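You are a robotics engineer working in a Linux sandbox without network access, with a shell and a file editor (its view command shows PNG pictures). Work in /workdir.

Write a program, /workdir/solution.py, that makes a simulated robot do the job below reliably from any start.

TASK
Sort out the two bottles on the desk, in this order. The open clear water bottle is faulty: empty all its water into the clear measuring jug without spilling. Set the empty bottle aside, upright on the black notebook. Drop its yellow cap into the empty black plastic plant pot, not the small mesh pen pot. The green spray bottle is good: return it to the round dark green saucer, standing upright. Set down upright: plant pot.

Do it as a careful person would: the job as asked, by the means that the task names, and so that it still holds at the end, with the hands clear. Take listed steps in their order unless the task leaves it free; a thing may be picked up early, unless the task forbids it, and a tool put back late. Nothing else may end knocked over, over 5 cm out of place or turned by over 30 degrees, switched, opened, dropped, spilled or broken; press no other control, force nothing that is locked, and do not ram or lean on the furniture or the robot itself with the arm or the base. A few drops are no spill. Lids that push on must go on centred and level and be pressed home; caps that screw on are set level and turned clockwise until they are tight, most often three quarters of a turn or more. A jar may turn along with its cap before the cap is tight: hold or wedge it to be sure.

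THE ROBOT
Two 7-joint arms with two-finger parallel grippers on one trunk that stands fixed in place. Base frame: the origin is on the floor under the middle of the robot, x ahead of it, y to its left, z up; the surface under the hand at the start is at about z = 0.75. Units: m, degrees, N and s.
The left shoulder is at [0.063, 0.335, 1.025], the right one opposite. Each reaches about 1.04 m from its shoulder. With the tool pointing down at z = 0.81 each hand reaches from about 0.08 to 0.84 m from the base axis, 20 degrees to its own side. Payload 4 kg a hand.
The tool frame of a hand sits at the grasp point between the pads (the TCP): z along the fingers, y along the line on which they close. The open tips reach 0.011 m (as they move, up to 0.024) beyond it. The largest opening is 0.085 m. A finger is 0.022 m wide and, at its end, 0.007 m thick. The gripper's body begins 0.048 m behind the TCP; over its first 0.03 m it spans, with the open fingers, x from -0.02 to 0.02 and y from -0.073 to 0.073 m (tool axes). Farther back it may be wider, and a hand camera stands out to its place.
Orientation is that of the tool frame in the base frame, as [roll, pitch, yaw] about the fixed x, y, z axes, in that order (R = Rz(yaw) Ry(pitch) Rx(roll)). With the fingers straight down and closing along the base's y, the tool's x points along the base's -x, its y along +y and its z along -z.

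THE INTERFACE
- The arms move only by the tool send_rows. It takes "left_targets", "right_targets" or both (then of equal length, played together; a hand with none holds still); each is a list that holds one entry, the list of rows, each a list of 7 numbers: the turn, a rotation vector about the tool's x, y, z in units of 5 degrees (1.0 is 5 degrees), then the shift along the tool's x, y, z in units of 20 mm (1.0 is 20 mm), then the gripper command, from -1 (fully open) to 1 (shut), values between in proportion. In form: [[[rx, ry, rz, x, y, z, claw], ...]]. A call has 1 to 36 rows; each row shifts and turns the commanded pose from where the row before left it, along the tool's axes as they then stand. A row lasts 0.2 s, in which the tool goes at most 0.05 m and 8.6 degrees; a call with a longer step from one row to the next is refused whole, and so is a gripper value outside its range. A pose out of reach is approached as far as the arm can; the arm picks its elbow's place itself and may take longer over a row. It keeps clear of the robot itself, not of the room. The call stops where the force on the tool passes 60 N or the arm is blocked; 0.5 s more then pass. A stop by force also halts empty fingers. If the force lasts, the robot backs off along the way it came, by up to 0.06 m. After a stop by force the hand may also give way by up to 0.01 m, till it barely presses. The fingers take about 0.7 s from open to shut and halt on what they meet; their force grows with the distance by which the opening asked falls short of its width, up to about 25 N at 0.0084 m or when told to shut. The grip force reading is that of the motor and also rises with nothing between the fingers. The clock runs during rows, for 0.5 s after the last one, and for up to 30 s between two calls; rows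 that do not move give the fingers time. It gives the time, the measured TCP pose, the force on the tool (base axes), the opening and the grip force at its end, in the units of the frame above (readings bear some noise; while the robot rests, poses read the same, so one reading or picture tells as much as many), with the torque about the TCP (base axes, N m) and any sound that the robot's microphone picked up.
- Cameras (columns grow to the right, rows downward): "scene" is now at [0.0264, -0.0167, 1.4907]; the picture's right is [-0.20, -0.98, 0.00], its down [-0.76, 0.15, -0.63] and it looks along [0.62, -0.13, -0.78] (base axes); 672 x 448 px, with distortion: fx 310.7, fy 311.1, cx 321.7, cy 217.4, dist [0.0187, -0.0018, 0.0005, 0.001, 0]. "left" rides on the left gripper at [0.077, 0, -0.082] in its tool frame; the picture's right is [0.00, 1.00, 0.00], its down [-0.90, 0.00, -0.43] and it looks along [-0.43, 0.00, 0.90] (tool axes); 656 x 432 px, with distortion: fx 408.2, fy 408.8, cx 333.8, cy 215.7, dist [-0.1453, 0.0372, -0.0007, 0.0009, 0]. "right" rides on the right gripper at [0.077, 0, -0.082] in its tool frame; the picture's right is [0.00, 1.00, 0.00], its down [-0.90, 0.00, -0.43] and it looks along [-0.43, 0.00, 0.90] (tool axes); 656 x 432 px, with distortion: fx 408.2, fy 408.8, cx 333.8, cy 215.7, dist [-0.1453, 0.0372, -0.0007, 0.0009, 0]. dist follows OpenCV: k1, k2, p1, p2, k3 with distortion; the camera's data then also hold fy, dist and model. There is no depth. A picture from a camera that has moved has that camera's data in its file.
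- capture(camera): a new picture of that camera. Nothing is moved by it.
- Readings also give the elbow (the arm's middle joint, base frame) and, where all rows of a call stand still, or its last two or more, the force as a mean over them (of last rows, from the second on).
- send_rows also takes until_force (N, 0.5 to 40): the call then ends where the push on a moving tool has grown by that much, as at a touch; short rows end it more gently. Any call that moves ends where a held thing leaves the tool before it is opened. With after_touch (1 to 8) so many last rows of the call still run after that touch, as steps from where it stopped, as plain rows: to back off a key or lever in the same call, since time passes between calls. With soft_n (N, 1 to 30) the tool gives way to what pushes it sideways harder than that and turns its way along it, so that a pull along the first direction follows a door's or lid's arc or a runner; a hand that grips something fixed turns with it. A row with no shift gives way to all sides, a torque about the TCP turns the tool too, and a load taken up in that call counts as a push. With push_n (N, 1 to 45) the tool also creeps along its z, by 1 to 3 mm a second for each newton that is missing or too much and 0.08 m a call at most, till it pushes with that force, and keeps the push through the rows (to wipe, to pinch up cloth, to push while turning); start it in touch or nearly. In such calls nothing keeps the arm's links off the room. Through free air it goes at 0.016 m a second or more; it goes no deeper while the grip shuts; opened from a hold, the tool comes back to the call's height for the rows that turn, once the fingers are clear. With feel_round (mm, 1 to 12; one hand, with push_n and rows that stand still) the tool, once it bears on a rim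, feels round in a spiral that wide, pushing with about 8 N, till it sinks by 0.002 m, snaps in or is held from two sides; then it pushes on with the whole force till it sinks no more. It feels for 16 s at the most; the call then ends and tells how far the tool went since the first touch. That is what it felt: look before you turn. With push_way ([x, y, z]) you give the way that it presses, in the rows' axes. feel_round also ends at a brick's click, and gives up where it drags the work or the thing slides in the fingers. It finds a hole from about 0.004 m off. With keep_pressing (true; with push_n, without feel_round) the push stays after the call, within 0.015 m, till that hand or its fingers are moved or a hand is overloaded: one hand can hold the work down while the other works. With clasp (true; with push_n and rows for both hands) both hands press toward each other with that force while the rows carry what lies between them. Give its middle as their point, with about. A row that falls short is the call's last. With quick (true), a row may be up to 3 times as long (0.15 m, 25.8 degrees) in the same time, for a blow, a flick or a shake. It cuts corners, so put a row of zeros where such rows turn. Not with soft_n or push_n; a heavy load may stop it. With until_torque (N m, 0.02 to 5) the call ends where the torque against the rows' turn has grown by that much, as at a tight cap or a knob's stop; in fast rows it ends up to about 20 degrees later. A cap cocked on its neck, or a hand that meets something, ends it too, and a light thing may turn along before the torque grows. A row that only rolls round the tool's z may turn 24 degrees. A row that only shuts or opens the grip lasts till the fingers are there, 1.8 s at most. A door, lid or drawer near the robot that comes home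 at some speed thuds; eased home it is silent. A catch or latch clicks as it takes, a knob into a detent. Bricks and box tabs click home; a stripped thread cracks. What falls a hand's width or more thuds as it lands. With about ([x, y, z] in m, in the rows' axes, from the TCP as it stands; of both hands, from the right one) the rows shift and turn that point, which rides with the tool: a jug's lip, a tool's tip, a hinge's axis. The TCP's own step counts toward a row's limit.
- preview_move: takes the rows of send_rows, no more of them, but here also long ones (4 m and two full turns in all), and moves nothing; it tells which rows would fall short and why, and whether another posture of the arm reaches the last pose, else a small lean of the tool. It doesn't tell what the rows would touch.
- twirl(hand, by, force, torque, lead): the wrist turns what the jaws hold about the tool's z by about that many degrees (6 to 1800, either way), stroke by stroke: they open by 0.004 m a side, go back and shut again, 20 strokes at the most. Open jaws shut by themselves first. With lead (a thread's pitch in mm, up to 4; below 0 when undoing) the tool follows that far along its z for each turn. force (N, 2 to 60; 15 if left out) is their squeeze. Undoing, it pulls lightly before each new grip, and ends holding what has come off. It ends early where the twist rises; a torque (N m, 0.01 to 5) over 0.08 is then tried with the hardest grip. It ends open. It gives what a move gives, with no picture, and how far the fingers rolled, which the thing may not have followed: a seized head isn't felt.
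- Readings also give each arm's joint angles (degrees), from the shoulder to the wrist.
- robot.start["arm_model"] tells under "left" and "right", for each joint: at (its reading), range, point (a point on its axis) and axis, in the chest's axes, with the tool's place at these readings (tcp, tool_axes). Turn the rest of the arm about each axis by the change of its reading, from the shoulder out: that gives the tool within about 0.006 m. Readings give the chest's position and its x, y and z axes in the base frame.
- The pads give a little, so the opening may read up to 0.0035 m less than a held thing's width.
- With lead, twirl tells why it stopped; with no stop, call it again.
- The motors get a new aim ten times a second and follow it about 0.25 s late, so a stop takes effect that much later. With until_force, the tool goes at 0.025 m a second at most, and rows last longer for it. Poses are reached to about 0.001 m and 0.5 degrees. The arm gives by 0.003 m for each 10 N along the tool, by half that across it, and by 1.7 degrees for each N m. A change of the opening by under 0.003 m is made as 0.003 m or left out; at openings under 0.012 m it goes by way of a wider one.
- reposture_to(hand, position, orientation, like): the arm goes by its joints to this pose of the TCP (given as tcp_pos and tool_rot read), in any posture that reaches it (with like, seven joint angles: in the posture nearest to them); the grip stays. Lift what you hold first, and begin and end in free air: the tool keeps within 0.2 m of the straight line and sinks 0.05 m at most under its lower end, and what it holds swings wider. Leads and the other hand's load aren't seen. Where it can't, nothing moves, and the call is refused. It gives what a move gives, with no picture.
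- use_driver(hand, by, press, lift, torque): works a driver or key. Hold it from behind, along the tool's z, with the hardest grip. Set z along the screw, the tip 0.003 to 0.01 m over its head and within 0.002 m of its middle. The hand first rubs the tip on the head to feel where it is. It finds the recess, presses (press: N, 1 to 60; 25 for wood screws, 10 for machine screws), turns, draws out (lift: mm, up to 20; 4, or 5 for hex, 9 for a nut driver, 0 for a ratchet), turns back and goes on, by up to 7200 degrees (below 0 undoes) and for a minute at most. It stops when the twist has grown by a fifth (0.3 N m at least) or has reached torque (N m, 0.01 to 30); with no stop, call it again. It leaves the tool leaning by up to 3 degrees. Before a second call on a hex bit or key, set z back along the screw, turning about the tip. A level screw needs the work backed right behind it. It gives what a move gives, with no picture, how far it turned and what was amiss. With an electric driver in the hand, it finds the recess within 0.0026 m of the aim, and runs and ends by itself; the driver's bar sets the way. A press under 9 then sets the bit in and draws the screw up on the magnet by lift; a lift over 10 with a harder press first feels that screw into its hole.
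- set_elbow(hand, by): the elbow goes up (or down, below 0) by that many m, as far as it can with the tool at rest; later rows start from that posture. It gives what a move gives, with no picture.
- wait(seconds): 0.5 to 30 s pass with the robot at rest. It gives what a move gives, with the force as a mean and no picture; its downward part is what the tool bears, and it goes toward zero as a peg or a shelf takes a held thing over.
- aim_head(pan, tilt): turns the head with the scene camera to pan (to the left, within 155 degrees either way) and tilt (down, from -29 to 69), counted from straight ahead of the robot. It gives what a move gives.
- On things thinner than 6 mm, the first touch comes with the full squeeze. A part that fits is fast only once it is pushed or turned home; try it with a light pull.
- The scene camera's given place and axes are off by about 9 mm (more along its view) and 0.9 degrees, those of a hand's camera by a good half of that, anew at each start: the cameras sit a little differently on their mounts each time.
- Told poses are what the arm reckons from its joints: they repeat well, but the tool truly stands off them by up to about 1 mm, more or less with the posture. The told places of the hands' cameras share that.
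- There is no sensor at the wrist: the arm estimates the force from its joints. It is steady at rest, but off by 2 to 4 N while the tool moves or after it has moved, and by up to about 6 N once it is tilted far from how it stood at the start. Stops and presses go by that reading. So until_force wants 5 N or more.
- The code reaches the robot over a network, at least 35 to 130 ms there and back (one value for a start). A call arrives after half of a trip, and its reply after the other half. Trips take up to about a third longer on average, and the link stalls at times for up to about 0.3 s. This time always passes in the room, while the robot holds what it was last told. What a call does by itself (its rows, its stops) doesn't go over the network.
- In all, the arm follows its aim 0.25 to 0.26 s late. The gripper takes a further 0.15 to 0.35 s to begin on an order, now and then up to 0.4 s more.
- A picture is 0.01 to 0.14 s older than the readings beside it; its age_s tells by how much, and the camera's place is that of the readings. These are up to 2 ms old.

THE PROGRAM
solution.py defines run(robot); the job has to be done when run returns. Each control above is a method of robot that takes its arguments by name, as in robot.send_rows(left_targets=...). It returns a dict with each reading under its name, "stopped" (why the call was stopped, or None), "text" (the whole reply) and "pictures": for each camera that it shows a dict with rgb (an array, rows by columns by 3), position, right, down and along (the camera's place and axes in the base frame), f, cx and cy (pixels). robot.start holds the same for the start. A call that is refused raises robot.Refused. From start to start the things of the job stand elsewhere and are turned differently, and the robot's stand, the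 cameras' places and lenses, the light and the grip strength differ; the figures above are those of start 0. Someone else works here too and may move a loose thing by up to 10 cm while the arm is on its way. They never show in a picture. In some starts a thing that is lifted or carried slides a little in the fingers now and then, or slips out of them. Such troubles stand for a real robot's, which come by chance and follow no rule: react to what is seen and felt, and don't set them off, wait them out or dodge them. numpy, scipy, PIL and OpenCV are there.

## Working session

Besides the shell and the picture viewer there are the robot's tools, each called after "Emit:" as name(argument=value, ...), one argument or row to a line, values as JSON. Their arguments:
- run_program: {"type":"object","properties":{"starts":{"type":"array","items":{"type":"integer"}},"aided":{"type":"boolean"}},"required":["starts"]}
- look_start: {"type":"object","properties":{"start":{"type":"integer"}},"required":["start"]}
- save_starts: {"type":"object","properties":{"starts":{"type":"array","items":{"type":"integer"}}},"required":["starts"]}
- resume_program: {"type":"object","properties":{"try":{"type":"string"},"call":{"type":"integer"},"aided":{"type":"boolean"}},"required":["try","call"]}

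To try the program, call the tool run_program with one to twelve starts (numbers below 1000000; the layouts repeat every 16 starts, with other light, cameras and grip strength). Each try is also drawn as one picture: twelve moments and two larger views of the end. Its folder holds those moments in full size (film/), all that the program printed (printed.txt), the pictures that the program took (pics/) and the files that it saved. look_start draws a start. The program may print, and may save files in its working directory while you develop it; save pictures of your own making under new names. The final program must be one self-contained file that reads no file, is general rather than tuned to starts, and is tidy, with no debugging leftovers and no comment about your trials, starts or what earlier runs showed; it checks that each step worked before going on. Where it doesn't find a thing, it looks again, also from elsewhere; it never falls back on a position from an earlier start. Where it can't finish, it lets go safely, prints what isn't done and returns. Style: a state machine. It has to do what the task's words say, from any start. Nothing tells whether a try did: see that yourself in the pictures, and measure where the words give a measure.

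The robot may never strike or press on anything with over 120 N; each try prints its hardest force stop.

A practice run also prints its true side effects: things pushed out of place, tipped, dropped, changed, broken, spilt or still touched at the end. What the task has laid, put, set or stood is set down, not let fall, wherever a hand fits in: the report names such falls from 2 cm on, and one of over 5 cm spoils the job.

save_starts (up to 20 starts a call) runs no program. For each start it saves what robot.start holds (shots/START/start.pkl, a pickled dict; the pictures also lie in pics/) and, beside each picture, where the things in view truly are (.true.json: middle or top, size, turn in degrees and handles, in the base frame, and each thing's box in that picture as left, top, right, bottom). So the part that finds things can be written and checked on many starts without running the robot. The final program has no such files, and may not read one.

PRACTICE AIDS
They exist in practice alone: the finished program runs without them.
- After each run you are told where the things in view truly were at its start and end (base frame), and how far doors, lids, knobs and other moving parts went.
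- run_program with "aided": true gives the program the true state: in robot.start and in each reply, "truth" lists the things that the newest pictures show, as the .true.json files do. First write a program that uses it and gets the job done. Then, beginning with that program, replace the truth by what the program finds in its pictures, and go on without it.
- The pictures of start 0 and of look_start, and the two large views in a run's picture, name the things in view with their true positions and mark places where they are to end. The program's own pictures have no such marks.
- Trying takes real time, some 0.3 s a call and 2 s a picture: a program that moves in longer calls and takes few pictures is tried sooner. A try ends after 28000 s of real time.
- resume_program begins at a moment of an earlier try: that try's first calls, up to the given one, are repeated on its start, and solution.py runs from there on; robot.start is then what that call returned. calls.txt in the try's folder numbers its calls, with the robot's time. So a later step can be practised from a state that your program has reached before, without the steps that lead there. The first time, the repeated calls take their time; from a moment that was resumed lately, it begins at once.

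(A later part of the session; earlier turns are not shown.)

Emit:
run_program(
  starts=[0,1,3,5,7,9,10,12],
  aided=true,
)

```text
start 0: the program ran to its end; ended at 212 s after 140 calls; force stops 0; side effects: none; picture: runs/021_start0/film.png
truly, at the start (base frame, m): water bottle middle [0.576, -0.103, 0.856], turned 54.0 degrees; water jug middle [0.526, 0.12, 0.822], turned -134.0 degrees; song notebook middle [0.76, 0.28, 0.756], turned -10.0 degrees; lid middle [0.57, 0.47, 0.756], turned -90.0 degrees; plastic plant pot middle [0.554, 0.331, 0.81], turned 122.0 degrees; plant mister middle [0.643, -0.216, 0.862], turned 16.0 degrees; plant saucer middle [0.48, -0.55, 0.76], turned -94.0 degrees; plant mister trigger middle [0.613, -0.225, 0.93], turned to -0.0 degrees (shut 0.0, open 20.0)
truly, at the end (base frame, m): water bottle middle [0.576, -0.103, 0.856], turned 54.0 degrees; water jug middle [0.526, 0.12, 0.822], turned -134.0 degrees; song notebook middle [0.76, 0.28, 0.756], turned -10.0 degrees; lid middle [0.55, 0.342, 0.76], turned -140.0 degrees; plastic plant pot middle [0.554, 0.331, 0.81], turned 122.0 degrees; plant mister middle [0.643, -0.216, 0.862], turned 16.0 degrees; plant saucer middle [0.48, -0.55, 0.76], turned -94.0 degrees; plant mister trigger middle [0.613, -0.225, 0.93], turned to -0.0 degrees (shut 0.0, open 20.0)
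truly, parts that move: plant mister trigger turns from 0 (shut) to 20 (open) degrees: -0 at the start, -0 to -0 on the way, -0 at the end; right arrow key slides from 0 (shut) to 2 (open) mm: -0 at the start, -0 to -0 on the way, -0 at the end; down arrow key slides from 0 (shut) to 2 (open) mm: -0 at the start, -0 to -0 on the way, -0 at the end; left arrow key slides from 0 (shut) to 2 (open) mm: -0 at the start, -0 to -0 on the way, -0 at the end; home key slides from 0 (shut) to 2 (open) mm: -0 at the start, -0 to -0 on the way, -0 at the end; menu key slides from 0 (shut) to 2 (open) mm: -0 at the start, -0 to -0 on the way, -0 at the end; end key slides from 0 (shut) to 2 (open) mm: -0 at the start, -0 to -0 on the way, -0 at the end; up arrow key slides from 0 (shut) to 2 (open) mm: -0 at the start, -0 to -0 on the way, -0 at the end
take_cap: the left hand was stopped: TEST DROP
take_cap: the left hand was stopped: TEST DROP
drop_cap: the left hand was stopped: TEST DROP

start 1: the program ran to its end; ended at 213 s after 145 calls; force stops 0; side effects: none; picture: runs/021_start1/film.png
truly, at the start (base frame, m): water bottle middle [0.554, -0.264, 0.856], turned -17.0 degrees; water jug middle [0.5, 0.084, 0.822], turned 83.0 degrees; song notebook middle [0.777, 0.307, 0.756], turned 26.0 degrees; lid middle [0.62, 0.47, 0.756], turned -90.0 degrees; plastic plant pot middle [0.553, 0.314, 0.81], turned -148.0 degrees; plant mister middle [0.808, -0.217, 0.862], turned -157.0 degrees; plant saucer middle [0.522, -0.545, 0.76], turned -101.0 degrees
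truly, at the end (base frame, m): water bottle middle [0.554, -0.264, 0.856], turned -17.0 degrees; water jug middle [0.5, 0.084, 0.822], turned 83.0 degrees; song notebook middle [0.777, 0.307, 0.756], turned 26.0 degrees; lid middle [0.552, 0.314, 0.76], turned -122.0 degrees; plastic plant pot middle [0.553, 0.314, 0.81], turned -148.0 degrees; plant mister middle [0.808, -0.217, 0.862], turned -157.0 degrees; plant saucer middle [0.522, -0.545, 0.76], turned -101.0 degrees
truly, parts that move: b two piano key turns from 0 (shut) to 2 (open) degrees: -0 at the start, -0 to -0 on the way, -0 at the end; a two piano key turns from 0 (shut) to 2 (open) degrees: -0 at the start, -0 to -0 on the way, -0 at the end; c three piano key turns from 0 (shut) to 2 (open) degrees: -0 at the start, -0 to -0 on the way, -0 at the end; g two piano key turns from 0 (shut) to 2 (open) degrees: -0 at the start, -0 to -0 on the way, -0 at the end; d three piano key turns from 0 (shut) to 2 (open) degrees: -0 at the start, -0 to -0 on the way, -0 at the end; right arrow key slides from 0 (shut) to 2 (open) mm: -0 at the start, -0 to -0 on the way, -0 at the end; e three piano key turns from 0 (shut) to 2 (open) degrees: -0 at the start, -0 to -0 on the way, -0 at the end; down arrow key slides from 0 (shut) to 2 (open) mm: -0 at the start, -0 to -0 on the way, -0 at the end
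drop_cap: the left hand was stopped: TEST DROP
drop_cap: the left hand was stopped: TEST DROP
take_cap: the left hand was stopped: TEST DROP

start 3: the program ran to its end; ended at 206 s after 146 calls; force stops 0; side effects: none; picture: runs/021_start3/film.png
truly, at the start (base frame, m): water bottle middle [0.659, -0.204, 0.856], turned -64.0 degrees; water jug middle [0.595, -0.038, 0.822], turned -5.0 degrees; song notebook middle [0.824, 0.277, 0.756], turned 68.0 degrees; lid middle [0.67, 0.42, 0.756], turned -90.0 degrees; plastic plant pot middle [0.544, 0.293, 0.81], turned 16.0 degrees; plant mister middle [0.764, -0.29, 0.862], turned 57.0 degrees; plant saucer middle [0.562, -0.444, 0.76], turned -179.0 degrees
truly, at the end (base frame, m): water bottle middle [0.659, -0.204, 0.856], turned -64.0 degrees; water jug middle [0.595, -0.038, 0.822], turned -5.0 degrees; song notebook middle [0.824, 0.277, 0.756], turned 68.0 degrees; lid middle [0.544, 0.291, 0.76], turned 17.0 degrees; plastic plant pot middle [0.544, 0.293, 0.81], turned 16.0 degrees; plant mister middle [0.764, -0.29, 0.862], turned 57.0 degrees; plant saucer middle [0.562, -0.444, 0.76], turned -179.0 degrees; plant mister trigger middle [0.748, -0.316, 0.93], turned to -0.0 degrees (shut 0.0, open 20.0)
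truly, parts that move: plant mister trigger turns from 0 (shut) to 20 (open) degrees: -0 at the start, -0 to -0 on the way, -0 at the end; b two piano key turns from 0 (shut) to 2 (open) degrees: -0 at the start, -0 to -0 on the way, -0 at the end; c three piano key turns from 0 (shut) to 2 (open) degrees: -0 at the start, -0 to -0 on the way, -0 at the end; a two piano key turns from 0 (shut) to 2 (open) degrees: -0 at the start, -0 to -0 on the way, -0 at the end; d three piano key turns from 0 (shut) to 2 (open) degrees: -0 at the start, -0 to -0 on the way, -0 at the end; g two piano key turns from 0 (shut) to 2 (open) degrees: -0 at the start, -0 to -0 on the way, -0 at the end; e three piano key turns from 0 (shut) to 2 (open) degrees: -0 at the start, -0 to -0 on the way, -0 at the end; right arrow key slides from 0 (shut) to 2 (open) mm: -0 at the start, -0 to -0 on the way, -0 at the end
take_cap: the left hand was stopped: TEST DROP
take_cap: the left hand was stopped: TEST DROP
take_cap: the left hand was stopped: TEST DROP

start 5: the program ran to its end; ended at 195 s after 137 calls; force stops 0; side effects: none; picture: runs/021_start5/film.png
truly, at the start (base frame, m): water bottle middle [0.569, -0.227, 0.856], turned 141.0 degrees; water jug middle [0.493, 0.09, 0.822], turned -60.0 degrees; song notebook middle [0.714, 0.303, 0.756], turned -5.0 degrees; lid middle [0.57, 0.47, 0.756], turned -90.0 degrees; plastic plant pot middle [0.469, 0.356, 0.81], turned 108.0 degrees; plant mister middle [0.664, -0.346, 0.862], turned 35.0 degrees; plant saucer middle [0.499, -0.57, 0.76], turned 110.0 degrees; plant mister trigger middle [0.639, -0.364, 0.93], turned to -0.0 degrees (shut 0.0, open 20.0)
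truly, at the end (base frame, m): water bottle middle [0.569, -0.227, 0.856], turned 141.0 degrees; water jug middle [0.493, 0.09, 0.822], turned -60.0 degrees; song notebook middle [0.723, 0.3, 0.756], turned -8.0 degrees; lid middle [0.474, 0.357, 0.76], turned -116.0 degrees; plastic plant pot middle [0.469, 0.356, 0.81], turned 108.0 degrees; plant mister middle [0.664, -0.346, 0.862], turned 35.0 degrees; plant saucer middle [0.499, -0.57, 0.76], turned 110.0 degrees; plant mister trigger middle [0.639, -0.364, 0.93], turned to -0.0 degrees (shut 0.0, open 20.0); computer mouse middle [0.762, 0.507, 0.769], turned -80.0 degrees
truly, parts that move: plant mister trigger turns from 0 (shut) to 20 (open) degrees: -0 at the start, -0 to -0 on the way, -0 at the end; right arrow key slides from 0 (shut) to 2 (open) mm: -0 at the start, -0 to -0 on the way, -0 at the end; down arrow key slides from 0 (shut) to 2 (open) mm: -0 at the start, -0 to -0 on the way, -0 at the end; left arrow key slides from 0 (shut) to 2 (open) mm: -0 at the start, -0 to -0 on the way, -0 at the end; home key slides from 0 (shut) to 2 (open) mm: -0 at the start, -0 to -0 on the way, -0 at the end; end key slides from 0 (shut) to 2 (open) mm: -0 at the start, -0 to -0 on the way, -0 at the end; menu key slides from 0 (shut) to 2 (open) mm: -0 at the start, -0 to -0 on the way, -0 at the end; up arrow key slides from 0 (shut) to 2 (open) mm: -0 at the start, -0 to -0 on the way, -0 at the end
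drop_cap: the left hand was stopped: TEST DROP
take_cap: the left hand was stopped: TEST DROP
drop_cap: the left hand was stopped: TEST DROP

start 7: the program ran to its end; ended at 226 s after 142 calls; force stops 0; side effects: none; picture: runs/021_start7/film.png
truly, at the start (base frame, m): water bottle middle [0.45, -0.033, 0.856], turned 114.0 degrees; water jug middle [0.503, 0.143, 0.822], turned -127.0 degrees; song notebook middle [0.732, 0.291, 0.756], turned -95.0 degrees; lid middle [0.57, 0.42, 0.756], turned -90.0 degrees; plastic plant pot middle [0.445, 0.331, 0.81], turned 93.0 degrees; plant mister middle [0.792, -0.315, 0.862], turned -24.0 degrees; plant saucer middle [0.478, -0.375, 0.76], turned -136.0 degrees
truly, at the end (base frame, m): water bottle middle [0.45, -0.033, 0.856], turned 114.0 degrees; water jug middle [0.503, 0.143, 0.822], turned -127.0 degrees; song notebook middle [0.732, 0.291, 0.756], turned -95.0 degrees; lid middle [0.448, 0.343, 0.76], turned -164.0 degrees; plastic plant pot middle [0.445, 0.331, 0.81], turned 93.0 degrees; plant mister middle [0.792, -0.315, 0.862], turned -24.0 degrees; plant saucer middle [0.478, -0.375, 0.76], turned -136.0 degrees; plant mister trigger middle [0.764, -0.302, 0.93], turned to -0.0 degrees (shut 0.0, open 20.0)
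truly, parts that move: plant mister trigger turns from 0 (shut) to 20 (open) degrees: -0 at the start, -0 to -0 on the way, -0 at the end; space key slides from 0 (shut) to 2 (open) mm: -0 at the start, -0 to -0 on the way, -0 at the end; enter key slides from 0 (shut) to 2 (open) mm: -0 at the start, -0 to -0 on the way, -0 at the end; alt key slides from 0 (shut) to 2 (open) mm: -0 at the start, -0 to -0 on the way, -0 at the end; function key slides from 0 (shut) to 2 (open) mm: -0 at the start, -0 to -0 on the way, -0 at the end; delete key slides from 0 (shut) to 2 (open) mm: -0 at the start, -0 to -0 on the way, -0 at the end; a two piano key turns from 0 (shut) to 2 (open) degrees: -0 at the start, -0 to -0 on the way, -0 at the end; g two piano key turns from 0 (shut) to 2 (open) degrees: -0 at the start, -0 to -0 on the way, -0 at the end
take_cap: the left hand was stopped: TEST DROP
take_cap: the left hand was stopped: TEST DROP
take_cap: the left hand was stopped: TEST DROP

start 9: the program ran to its end; ended at 266 s after 168 calls; force stops 0; side effects: none; picture: runs/021_start9/film.png
truly, at the start (base frame, m): water bottle middle [0.525, -0.321, 0.856], turned 135.0 degrees; water jug middle [0.579, 0.047, 0.822], turned 38.0 degrees; song notebook middle [0.86, 0.23, 0.756], turned -10.0 degrees; lid middle [0.67, 0.42, 0.756], turned -90.0 degrees; plastic plant pot middle [0.598, 0.239, 0.81], turned -104.0 degrees; plant mister middle [0.858, -0.328, 0.862], turned -173.0 degrees; plant saucer middle [0.591, -0.53, 0.76], turned -15.0 degrees
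truly, at the end (base frame, m): water bottle middle [0.525, -0.321, 0.856], turned 135.0 degrees; water jug middle [0.579, 0.047, 0.822], turned 38.0 degrees; song notebook middle [0.86, 0.23, 0.756], turned -10.0 degrees; plastic plant pot middle [0.664, 0.213, 0.81], turned -101.0 degrees; plant mister middle [0.858, -0.328, 0.862], turned -173.0 degrees; plant saucer middle [0.591, -0.53, 0.76], turned -15.0 degrees
truly, parts that move: down arrow key slides from 0 (shut) to 2 (open) mm: -0 at the start, -0 to -0 on the way, -0 at the end; left arrow key slides from 0 (shut) to 2 (open) mm: -0 at the start, -0 to -0 on the way, -0 at the end; right arrow key slides from 0 (shut) to 2 (open) mm: -0 at the start, -0 to -0 on the way, -0 at the end; home key slides from 0 (shut) to 2 (open) mm: -0 at the start, -0 to -0 on the way, -0 at the end; menu key slides from 0 (shut) to 2 (open) mm: -0 at the start, -0 to -0 on the way, -0 at the end; space key slides from 0 (shut) to 2 (open) mm: -0 at the start, -0 to -0 on the way, -0 at the end; alt key slides from 0 (shut) to 2 (open) mm: -0 at the start, -0 to -0 on the way, -0 at the end; function key slides from 0 (shut) to 2 (open) mm: -0 at the start, -0 to -0 on the way, -0 at the end
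drop_cap: the left hand was stopped: TEST DROP
take_cap: the pot has moved
take_cap: the left hand was stopped: TEST DROP
take_cap: the left hand was stopped: TEST DROP

start 10: the program ran to its end; ended at 247 s after 151 calls; force stops 0; side effects: none; picture: runs/021_start10/film.png
truly, at the start (base frame, m): water bottle middle [0.468, -0.079, 0.856], turned -139.0 degrees; water jug middle [0.517, 0.173, 0.822], turned 23.0 degrees; song notebook middle [0.76, 0.23, 0.756], turned -10.0 degrees; lid middle [0.57, 0.42, 0.756], turned -90.0 degrees; plastic plant pot middle [0.457, 0.4, 0.81], turned -78.0 degrees; plant mister middle [0.764, -0.423, 0.862], turned 84.0 degrees; plant saucer middle [0.478, -0.378, 0.76], turned -104.0 degrees
truly, at the end (base frame, m): water bottle middle [0.468, -0.079, 0.856], turned -139.0 degrees; water jug middle [0.517, 0.173, 0.822], turned 23.0 degrees; song notebook middle [0.76, 0.23, 0.756], turned -10.0 degrees; lid middle [0.496, 0.46, 0.76], turned -138.0 degrees; plastic plant pot middle [0.492, 0.464, 0.81], turned -79.0 degrees; plant mister middle [0.764, -0.423, 0.862], turned 84.0 degrees; plant saucer middle [0.478, -0.378, 0.76], turned -104.0 degrees; plant mister trigger middle [0.761, -0.453, 0.93], turned to -0.0 degrees (shut 0.0, open 20.0)
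truly, parts that move: plant mister trigger turns from 0 (shut) to 20 (open) degrees: -0 at the start, -0 to -0 on the way, -0 at the end; down arrow key slides from 0 (shut) to 2 (open) mm: -0 at the start, -0 to -0 on the way, -0 at the end; left arrow key slides from 0 (shut) to 2 (open) mm: -0 at the start, -0 to -0 on the way, -0 at the end; right arrow key slides from 0 (shut) to 2 (open) mm: -0 at the start, -0 to -0 on the way, -0 at the end; home key slides from 0 (shut) to 2 (open) mm: -0 at the start, -0 to -0 on the way, -0 at the end; menu key slides from 0 (shut) to 2 (open) mm: -0 at the start, -0 to -0 on the way, -0 at the end; up arrow key slides from 0 (shut) to 2 (open) mm: -0 at the start, -0 to -0 on the way, -0 at the end; right shift key slides from 0 (shut) to 2 (open) mm: -0 at the start, -0 to -0 on the way, -0 at the end
drop_cap: the left hand was stopped: TEST DROP
take_cap: the pot has moved
take_cap: the left hand was stopped: TEST DROP
take_cap: the left hand was stopped: TEST DROP

start 12: the program ran to its end; ended at 236 s after 133 calls; force stops 0; side effects: none; picture: runs/021_start12/film.png
truly, at the start (base frame, m): water bottle middle [0.658, -0.256, 0.856], turned -135.0 degrees; water jug middle [0.603, 0.044, 0.822], turned -121.0 degrees; song notebook middle [0.823, 0.196, 0.756], turned 7.0 degrees; plastic plant pot middle [0.503, 0.273, 0.81], turned -6.0 degrees; plant mister middle [0.862, -0.476, 0.862], turned -157.0 degrees; plant saucer middle [0.538, -0.564, 0.76], turned 168.0 degrees
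truly, at the end (base frame, m): water bottle middle [0.658, -0.256, 0.856], turned -135.0 degrees; water jug middle [0.603, 0.044, 0.822], turned -121.0 degrees; song notebook middle [0.823, 0.196, 0.756], turned 7.0 degrees; lid middle [0.546, 0.334, 0.766], turned 24.0 degrees; plastic plant pot middle [0.503, 0.273, 0.81], turned -6.0 degrees; plant mister middle [0.862, -0.476, 0.862], turned -157.0 degrees; plant saucer middle [0.538, -0.564, 0.76], turned 168.0 degrees
truly, parts that move: home key slides from 0 (shut) to 2 (open) mm: -0 at the start, -0 to -0 on the way, -0 at the end; menu key slides from 0 (shut) to 2 (open) mm: -0 at the start, -0 to -0 on the way, -0 at the end; left arrow key slides from 0 (shut) to 2 (open) mm: -0 at the start, -0 to -0 on the way, -0 at the end; space key slides from 0 (shut) to 2 (open) mm: -0 at the start, -0 to -0 on the way, -0 at the end; slash key slides from 0 (shut) to 2 (open) mm: -0 at the start, -0 to -0 on the way, -0 at the end; full stop key slides from 0 (shut) to 2 (open) mm: -0 at the start, -0 to -0 on the way, -0 at the end; right shift key slides from 0 (shut) to 2 (open) mm: -0 at the start, -0 to -0 on the way, -0 at the end; comma key slides from 0 (shut) to 2 (open) mm: -0 at the start, -0 to -0 on the way, -0 at the end
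drop_cap: the left hand was stopped: TEST DROP
drop_cap: the left hand was stopped: TEST DROP
drop_cap: the left hand was stopped: TEST DROP
take_cap: there is no way to take the cap and go on
take_cap: there is no way to take the cap and go on
take_cap: there is no way to take the cap and go on
take_cap: there is no way to take the cap and go on
take_cap: there is no way to take the cap and go on
take_cap: there is no way to take the cap and go on
Not done: drop the cap into the plant pot.
```

```bash
cd /workdir; ls; ls runs | tail -30; wc -l src/*.py; cat tools/build.sh
```

```text
old
pics
runs
shots
solution.py
src
start0
tools
view
019_start114
019_start115
019_start116
019_start117
019_start118
019_start119
019_start120
019_start121
019_start122
019_start123
020_start124
020_start125
020_start126
020_start127
020_start128
020_start129
020_start130
020_start131
020_start132
020_start133
020_start134
020_start135
021_start0
021_start1
021_start10
021_start12
021_start3
021_start5
021_start7
021_start9
   56 src/00_head.py
   67 src/10_geom.py
  220 src/20_plan.py
  104 src/30_rig.py
  453 src/40_vision.py
  208 src/50_ways.py
  444 src/60_job.py
   81 src/dev_log.py
   77 src/dev_trouble.py
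 1710 total
#!/bin/bash
# build.sh [dev [drop|shift]]
cd /workdir
python3 - "$1" "$2" <<'PY'
import sys,glob
parts=[open(f).read().strip('\n') for f in sorted(glob.glob('src/[0-9]*.py'))]
if sys.argv[1]=='dev': parts.append(open('src/dev_log.py').read())
if sys.argv[2]: parts.append('_MODE = %r\n'%sys.argv[2]+open('src/dev_trouble.py').read())
open('solution.py','w').write('\n\n\n'.join(parts)+'\n')
PY
```

```bash
cd /workdir; cat src/00_head.py src/10_geom.py src/20_plan.py
```

```text
"""Sorts out the two bottles on the desk.

The left hand empties the water bottle into the jug, stands it on the notebook
and drops its cap into the plant pot; the right hand stands the spray bottle on
the saucer. Things are found by fitting their shapes to the pictures, and every
move is tried on a model of the arm first. Job is the state machine on top.

Lengths are in metres and angles in degrees; joint vectors are in radians.
A pose is a pair of a position and a matrix whose columns are the axes.
"""
from collections import Counter
from contextlib import suppress
from copy import copy
from dataclasses import dataclass, field, replace
from itertools import product

import cv2
import numpy as np
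from scipy.optimize import least_squares
from scipy.spatial.transform import Rotation

UP = np.array([0.0, 0.0, 1.0])
OTHER = {"left": "right", "right": "left"}

DESK = 0.75
DESK_AREA = np.array([[0.38, -0.74], [0.98, 0.66]])
ROLLING_AREA = np.array([[0.36, -0.5], [0.98, 0.9]])    # where a cap that has fallen may end up
CLUTTER_TOP = DESK + 0.05       # the flat things lying about
PIANO_TOP = DESK + 0.115

BOTTLE_RADIUS, BOTTLE_HEIGHT = 0.032, 0.213
JUG_RADIUS, JUG_HEIGHT = 0.059, 0.145
POT_RADIUS, POT_HEIGHT = 0.065, 0.12
CAP_RADIUS, CAP_HEIGHT = 0.016, 0.013
NOTEBOOK_HALF, NOTEBOOK_HEIGHT = np.array([0.076, 0.105]), 0.013
SAUCER_RADIUS, SAUCER_HEIGHT, SAUCER_FLOOR = 0.097, 0.019, 0.005
MOVED = 0.16        # how far round its last place a thing is looked for first


class Setback(Exception):
    """A step did not work out; the state machine decides what follows."""


@dataclass
class Thing:
    """Where a thing is: the foot of its upright axis, and its own axes."""
    foot: np.ndarray
    axes: np.ndarray = field(default_factory=lambda: np.eye(3))

    @property
    def upright(self):
        return self.axes[2, 2] > 0.9

    def at(self, height):
        """The point that far up its axis."""
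        return self.foot + height * self.axes[:, 2]
# ---------------------------------------------------------------- geometry

def heading(yaw):
    """The level unit vector at that bearing."""
    yaw = np.radians(yaw)
    return np.stack([np.cos(yaw), np.sin(yaw), np.zeros_like(yaw)], axis=-1)


def bearing(vector):
    return float(np.degrees(np.arctan2(vector[1], vector[0])))


def apart(a, b):
    """The level distance between two points."""
    return float(np.hypot(a[0] - b[0], a[1] - b[1]))


def at_height(point, height):
    return np.array([point[0], point[1], height])


def angle_between(a, b):
    cosine = a @ b / (np.linalg.norm(a) * np.linalg.norm(b))
    return float(np.degrees(np.arccos(np.clip(cosine, -1, 1))))


def turn(axis, angle):
    return Rotation.from_rotvec(np.asarray(axis) * np.radians(angle)).as_matrix()


def tool_axes(yaw, dip, flipped=False):
    """Fingers along a bearing, dipping below the level, with level jaws.

    The hand's camera is underneath, or on top if flipped.
    """
    z = np.cos(np.radians(dip)) * heading(yaw) - np.sin(np.radians(dip)) * UP
    y = heading(yaw + (-90 if flipped else 90))
    return np.column_stack([np.cross(y, z), y, z])


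def between(start, end, step, turn_step):
    """Evenly spaced poses after start up to end; both may be stacks of poses."""
    (p0, r0), (p1, r1) = start, end
    twist = Rotation.from_matrix(np.swapaxes(r0, -1, -2) @ r1).as_rotvec()
    count = max(np.linalg.norm(p1 - p0, axis=-1).max() / step,
                np.degrees(np.linalg.norm(twist, axis=-1).max()) / turn_step)
    count = max(1, int(np.ceil(count)))
    return [(p0 + (p1 - p0) * share, r0 @ Rotation.from_rotvec(twist * share).as_matrix())
            for share in np.arange(1, count + 1) / count]


def raised(pose, height):
    return pose[0] + height * UP, pose[1]


def backed(pose, distance):
    """The pose drawn back along the fingers."""
    return pose[0] - distance * pose[1][:, 2], pose[1]


def placed(balls, position, axes):
    """Balls (x, y, z, radius) of a frame, in the base frame; takes stacks of poses."""
    centres = position[..., None, :] + balls[:, :3] @ np.swapaxes(axes, -1, -2)
    radii = np.broadcast_to(balls[:, 3:], centres.shape[:-1] + (1,))
    return np.concatenate([centres, radii], axis=-1)


# ---------------------------------------------------------------- planning

CAMERA_PLACE = np.array([0.077, 0.0, -0.082])
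CAMERA_LEAN = 25.5
FULL_GAP = 0.085


def fingertip(gap):
    """How far the tips reach beyond the TCP at that opening."""
    return 0.024 - 0.013 * (gap / FULL_GAP) ** 2


def hand_balls(gap):
    """The gripper with its camera as balls in the tool frame."""
    balls = [(0.081, 0, -0.097, 0.021), (0.063, 0, -0.153, 0.02), (-0.043, 0, -0.1, 0.023)]
    balls += [(0, 0, -depth, 0.042) for depth in (0.12, 0.16, 0.2, 0.24)]
    for side in (-1, 1):
        balls += [(0, side * (gap / 2 + 0.004), 0.004, 0.011),
                  (0, side * (gap / 2 + 0.012), -0.028, 0.02),
                  (0, side * (0.04 + gap / 6), -0.07, 0.021),
                  (0, side * 0.018, -0.072, 0.024),
                  (0.063, side * 0.03, -0.153, 0.02)]
    return np.array(balls, float)


class ArmModel:
    """An arm's kinematics, for many postures at once."""

    COMFORT = np.radians([15, 12, 15, 5, 15, 10, 15])   # wanted slack to each joint's ends

    def __init__(self, model, chest):
        self.zero = np.radians(model["at"])
        self.low, self.high = np.radians(model["range"]).T
        self.low[3] = np.radians(8)     # a straight elbow is singular
        self.axes = np.array(model["axis"], float)
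        self.axes /= np.linalg.norm(self.axes, axis=1, keepdims=True)
        self.skew = np.cross(np.eye(3), self.axes[:, None])
        points = np.vstack([model["point"], model["tcp"]]) + chest
        self.base, self.links = points[0], np.diff(points, axis=0)
        self.tool = Rotation.from_matrix(np.transpose(model["tool_axes"])).as_matrix()

    def forward(self, q):
        """The tool's position and axes, and each joint's point and axis."""
        angle = (q - self.zero)[..., None, None]
        turns = np.eye(3) + np.sin(angle) * self.skew + (1 - np.cos(angle)) * (self.skew @ self.skew)
        points, axes = np.empty(q.shape + (3,)), np.empty(q.shape + (3,))
        at, frame = self.base, np.eye(3)
        for joint in range(7):
            frame = frame @ turns[:, joint]
            points[:, joint], axes[:, joint] = at, frame @ self.axes[joint]
            at = at + frame @ self.links[joint]
        return at, frame @ self.tool, points, axes

    def follow(self, q, position, axes, rounds=2, damping=0.01):
        """Goes to a pose by the least joint motion, as the arm does; also tells the miss."""
        for _ in range(rounds):
            at, frame, points, joint_axes = self.forward(q)
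            twist = Rotation.from_matrix(axes @ np.swapaxes(frame, 1, 2)).as_rotvec()
            error = np.hstack([position - at, twist])
            columns = np.concatenate([np.cross(joint_axes, at[:, None] - points), joint_axes], axis=2)
            normal = np.swapaxes(columns, 1, 2) @ columns + damping ** 2 * np.eye(6)
            change = (columns @ np.linalg.solve(normal, error[..., None]))[..., 0]
            change /= np.maximum(1, np.abs(change).max(axis=1, keepdims=True) / 0.5)
            q = np.clip(q + change, self.low, self.high)
        return q, np.linalg.norm(error, axis=1)

    def postures(self, poses, near, seeds):
        """Assorted postures that reach the poses, each with the number of its pose."""
        which = np.repeat(np.arange(len(poses)), seeds)
        q = np.random.default_rng(0).uniform(0.85 * self.low, 0.85 * self.high, (len(which), 7))
        q[::3] = near + 0.4 * (q[::3] - near)
        q[::seeds] = near
        position, axes = (np.array(part)[which] for part in zip(*poses))
        q, miss = self.follow(q, position, axes, rounds=30, damping=0.03)
        return q[miss < 0.001], which[miss < 0.001]

    def slack(self, q):
        """How far the tightest joint is from its end, 1 being comfortable."""
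        return (np.minimum(q - self.low, self.high - q) / self.COMFORT).min(axis=1)

    @staticmethod
    def link_balls(points):
        """Upper arm, forearm and wrist as balls."""
        shoulder, elbow, wrist = points[:, 1:2], points[:, 3:4], points[:, 5:6]
        share = np.linspace(0.25, 1, 4)[:, None]
        centres = np.concatenate([shoulder + share * (elbow - shoulder), elbow + share * (wrist - elbow)], axis=1)
        return np.concatenate([centres, np.full(centres.shape[:2] + (1,), 0.055)], axis=2)


@dataclass
class Space:
    """What a moving arm has to keep clear of, and the shape of its hand."""
    columns: np.ndarray         # upright cylinders: x, y, radius, top
    others: np.ndarray          # balls of the robot's other arm
    hand: np.ndarray            # balls in the tool frame
    load: np.ndarray            # balls of the held thing in the tool frame
    floor: float = CLUTTER_TOP
    wanted: float = 0.025       # the clearance that counts as comfortable

    BOUNDS = np.array([[-0.3, -0.9], [1.0, 0.9]])
    TRUNK = np.array([[0.0, 0.0, 0.08, 1.6]])

    @staticmethod
    def _from_columns(balls, columns):
        offset = balls[:, :, None, :2] - columns[:, :2]
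        across = np.hypot(offset[..., 0], offset[..., 1]) - columns[:, 2]
        above = balls[:, :, None, 2] - columns[:, 3]
        distance = np.where((across > 0) & (above > 0), np.hypot(across, above), np.maximum(across, above))
        return (distance - balls[:, :, None, 3]).min(axis=(1, 2), initial=1.0)

    def room(self, position, axes, points):
        """The least clearance of each posture, 1 being comfortable."""
        hand, links = placed(self.hand, position, axes), ArmModel.link_balls(points)
        near = np.concatenate([hand, placed(self.load, position, axes)], axis=1)
        close = np.minimum(self._from_columns(near, self.columns),
                           (hand[..., 2] - hand[..., 3]).min(axis=1) - self.floor + self.wanted / 2)
        coarse = np.concatenate([links, near[:, ::3]], axis=1)
        gaps = np.linalg.norm(coarse[:, :, None, :3] - self.others[:, :3], axis=3)
        wide = np.min([(gaps - coarse[:, :, None, 3] - self.others[:, 3]).min(axis=(1, 2)) - 0.02,
                       self._from_columns(links, self.columns),
                       self._from_columns(coarse, self.TRUNK),
                       links[..., 2].min(axis=1) - 0.055 - CLUTTER_TOP,
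                       (coarse[..., :2] - self.BOUNDS[0]).min(axis=(1, 2)),
                       (self.BOUNDS[1] - coarse[..., :2]).min(axis=(1, 2))], axis=0)
        return np.minimum(close / self.wanted, wide / 0.06)

    def lift_needed(self, pose, margin):
        """How far the pose has to rise to pass above everything, floor included."""
        balls = placed(np.vstack([self.hand, self.load]), *pose)
        reach = balls[:, 3:] + margin
        across = np.linalg.norm(balls[:, None, :2] - self.columns[:, :2], axis=2) - self.columns[:, 2]
        rise = self.columns[:, 3] + np.sqrt(np.maximum(reach ** 2 - np.maximum(across, 0) ** 2, 0))
        over = np.where(across < reach, rise, -np.inf).max(axis=1, initial=-np.inf)
        return float((np.maximum(over, self.floor + balls[:, 3]) - balls[:, 2]).max())


@dataclass
class Way:
    """One way to do a stage: the poses to pass, and how unwelcome it is."""
    poses: list
    cost: float = 0.0
    label: object = None

    def same(self, other):
        return self.label == other.label


class Search:
    """Beam search through stages of ways, played on the arm's model."""

    WIDTH = 48

    def __init__(self, arm, q):
        self.arm = arm
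        self.q = q[None]
        self.ease = np.ones(1)      # the least slack or clearance met so far
        self.cost = np.zeros(1)
        self.story = [[]]           # (way, posture at its end) for each stage

    def swing(self, ways, space, seeds=40):
        """A stage in which the joints go straight to any posture at a way's only pose."""
        start = self.q[0]
        q, which = self.arm.postures([way.poses[0] for way in ways], start, seeds)
        ease = self.arm.slack(q)
        if len(q):
            for share in np.linspace(0, 1, 13)[1:]:
                ease = np.minimum(ease, space.room(*self.arm.forward(start + share * (q - start))[:3]))
        travel = np.abs(q - start).max(axis=1, initial=0)
        return self._keep(ways, np.zeros(len(q), int), which, q, ease, 0.08 * travel, len(q))

    def glide(self, ways, space, onward=None):
        """A stage of straight tool moves; onward(last way, way) says which may follow which."""
        pairs = [(parent, number) for parent, story in enumerate(self.story) for number, way in enumerate(ways)
                 if onward is None or onward(story[-1][0], way)]
        parents, which = np.array(pairs, int).reshape(-1, 2).T
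        q, ease, travel = self.q[parents], np.ones(len(pairs)), np.zeros(len(pairs))
        pose = self.arm.forward(q)[:2]
        for key in zip(*(way.poses for way in ways)) if pairs else ():
            end = tuple(np.array(part)[which] for part in zip(*key))
            for position, axes in between(pose, end, 0.04, 10):
                moved, _ = self.arm.follow(q, position, axes)
                at, frame, points, _ = self.arm.forward(moved)
                jump = np.abs(moved - q).max(axis=1)
                astray = np.linalg.norm(at - position, axis=1) + 0.1 * np.abs(frame - axes).max(axis=(1, 2))
                ease = np.min([ease, self.arm.slack(moved), space.room(at, frame, points),
                               2 - astray / 0.002, 3 - jump / 0.25], axis=0)
                q, travel = moved, travel + jump
            pose = end
        return self._keep(ways, parents, which, q, ease, 0.02 * travel, self.WIDTH)

    def _keep(self, ways, parents, which, q, ease, cost, width):
        ease = np.minimum(ease, self.ease[parents])
        cost = cost + self.cost[parents] + np.array([way.cost for way in ways])[which]
        order = np.argsort(cost - ease)
        order = order[ease[order] > 0.05]
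        _, first = np.unique(np.c_[which[order], np.round(q[order] / 0.35)], axis=0, return_index=True)
        order = order[np.sort(first)[:width]]
        if not len(order):
            raise Setback("there is no clear way for the arm")
        self.story = [self.story[parents[i]] + [(ways[which[i]], q[i])] for i in order]
        self.q, self.ease, self.cost = q[order], ease[order], cost[order]
        return self

    def split(self, kind):
        """One search for each kind of first way, the most promising first."""
        kinds = [kind(story[0][0]) for story in self.story]
        for chosen in dict.fromkeys(kinds):
            part, rows = copy(self), [row for row, each in enumerate(kinds) if each == chosen]
            part.story = [self.story[row] for row in rows]
            part.q, part.ease, part.cost = self.q[rows], self.ease[rows], self.cost[rows]
            yield part

    @property
    def merit(self):
        return self.ease[0] - self.cost[0]

    @property
    def first(self):
        """The best story's first way, and the posture at its end."""
        return self.story[0][0]
```

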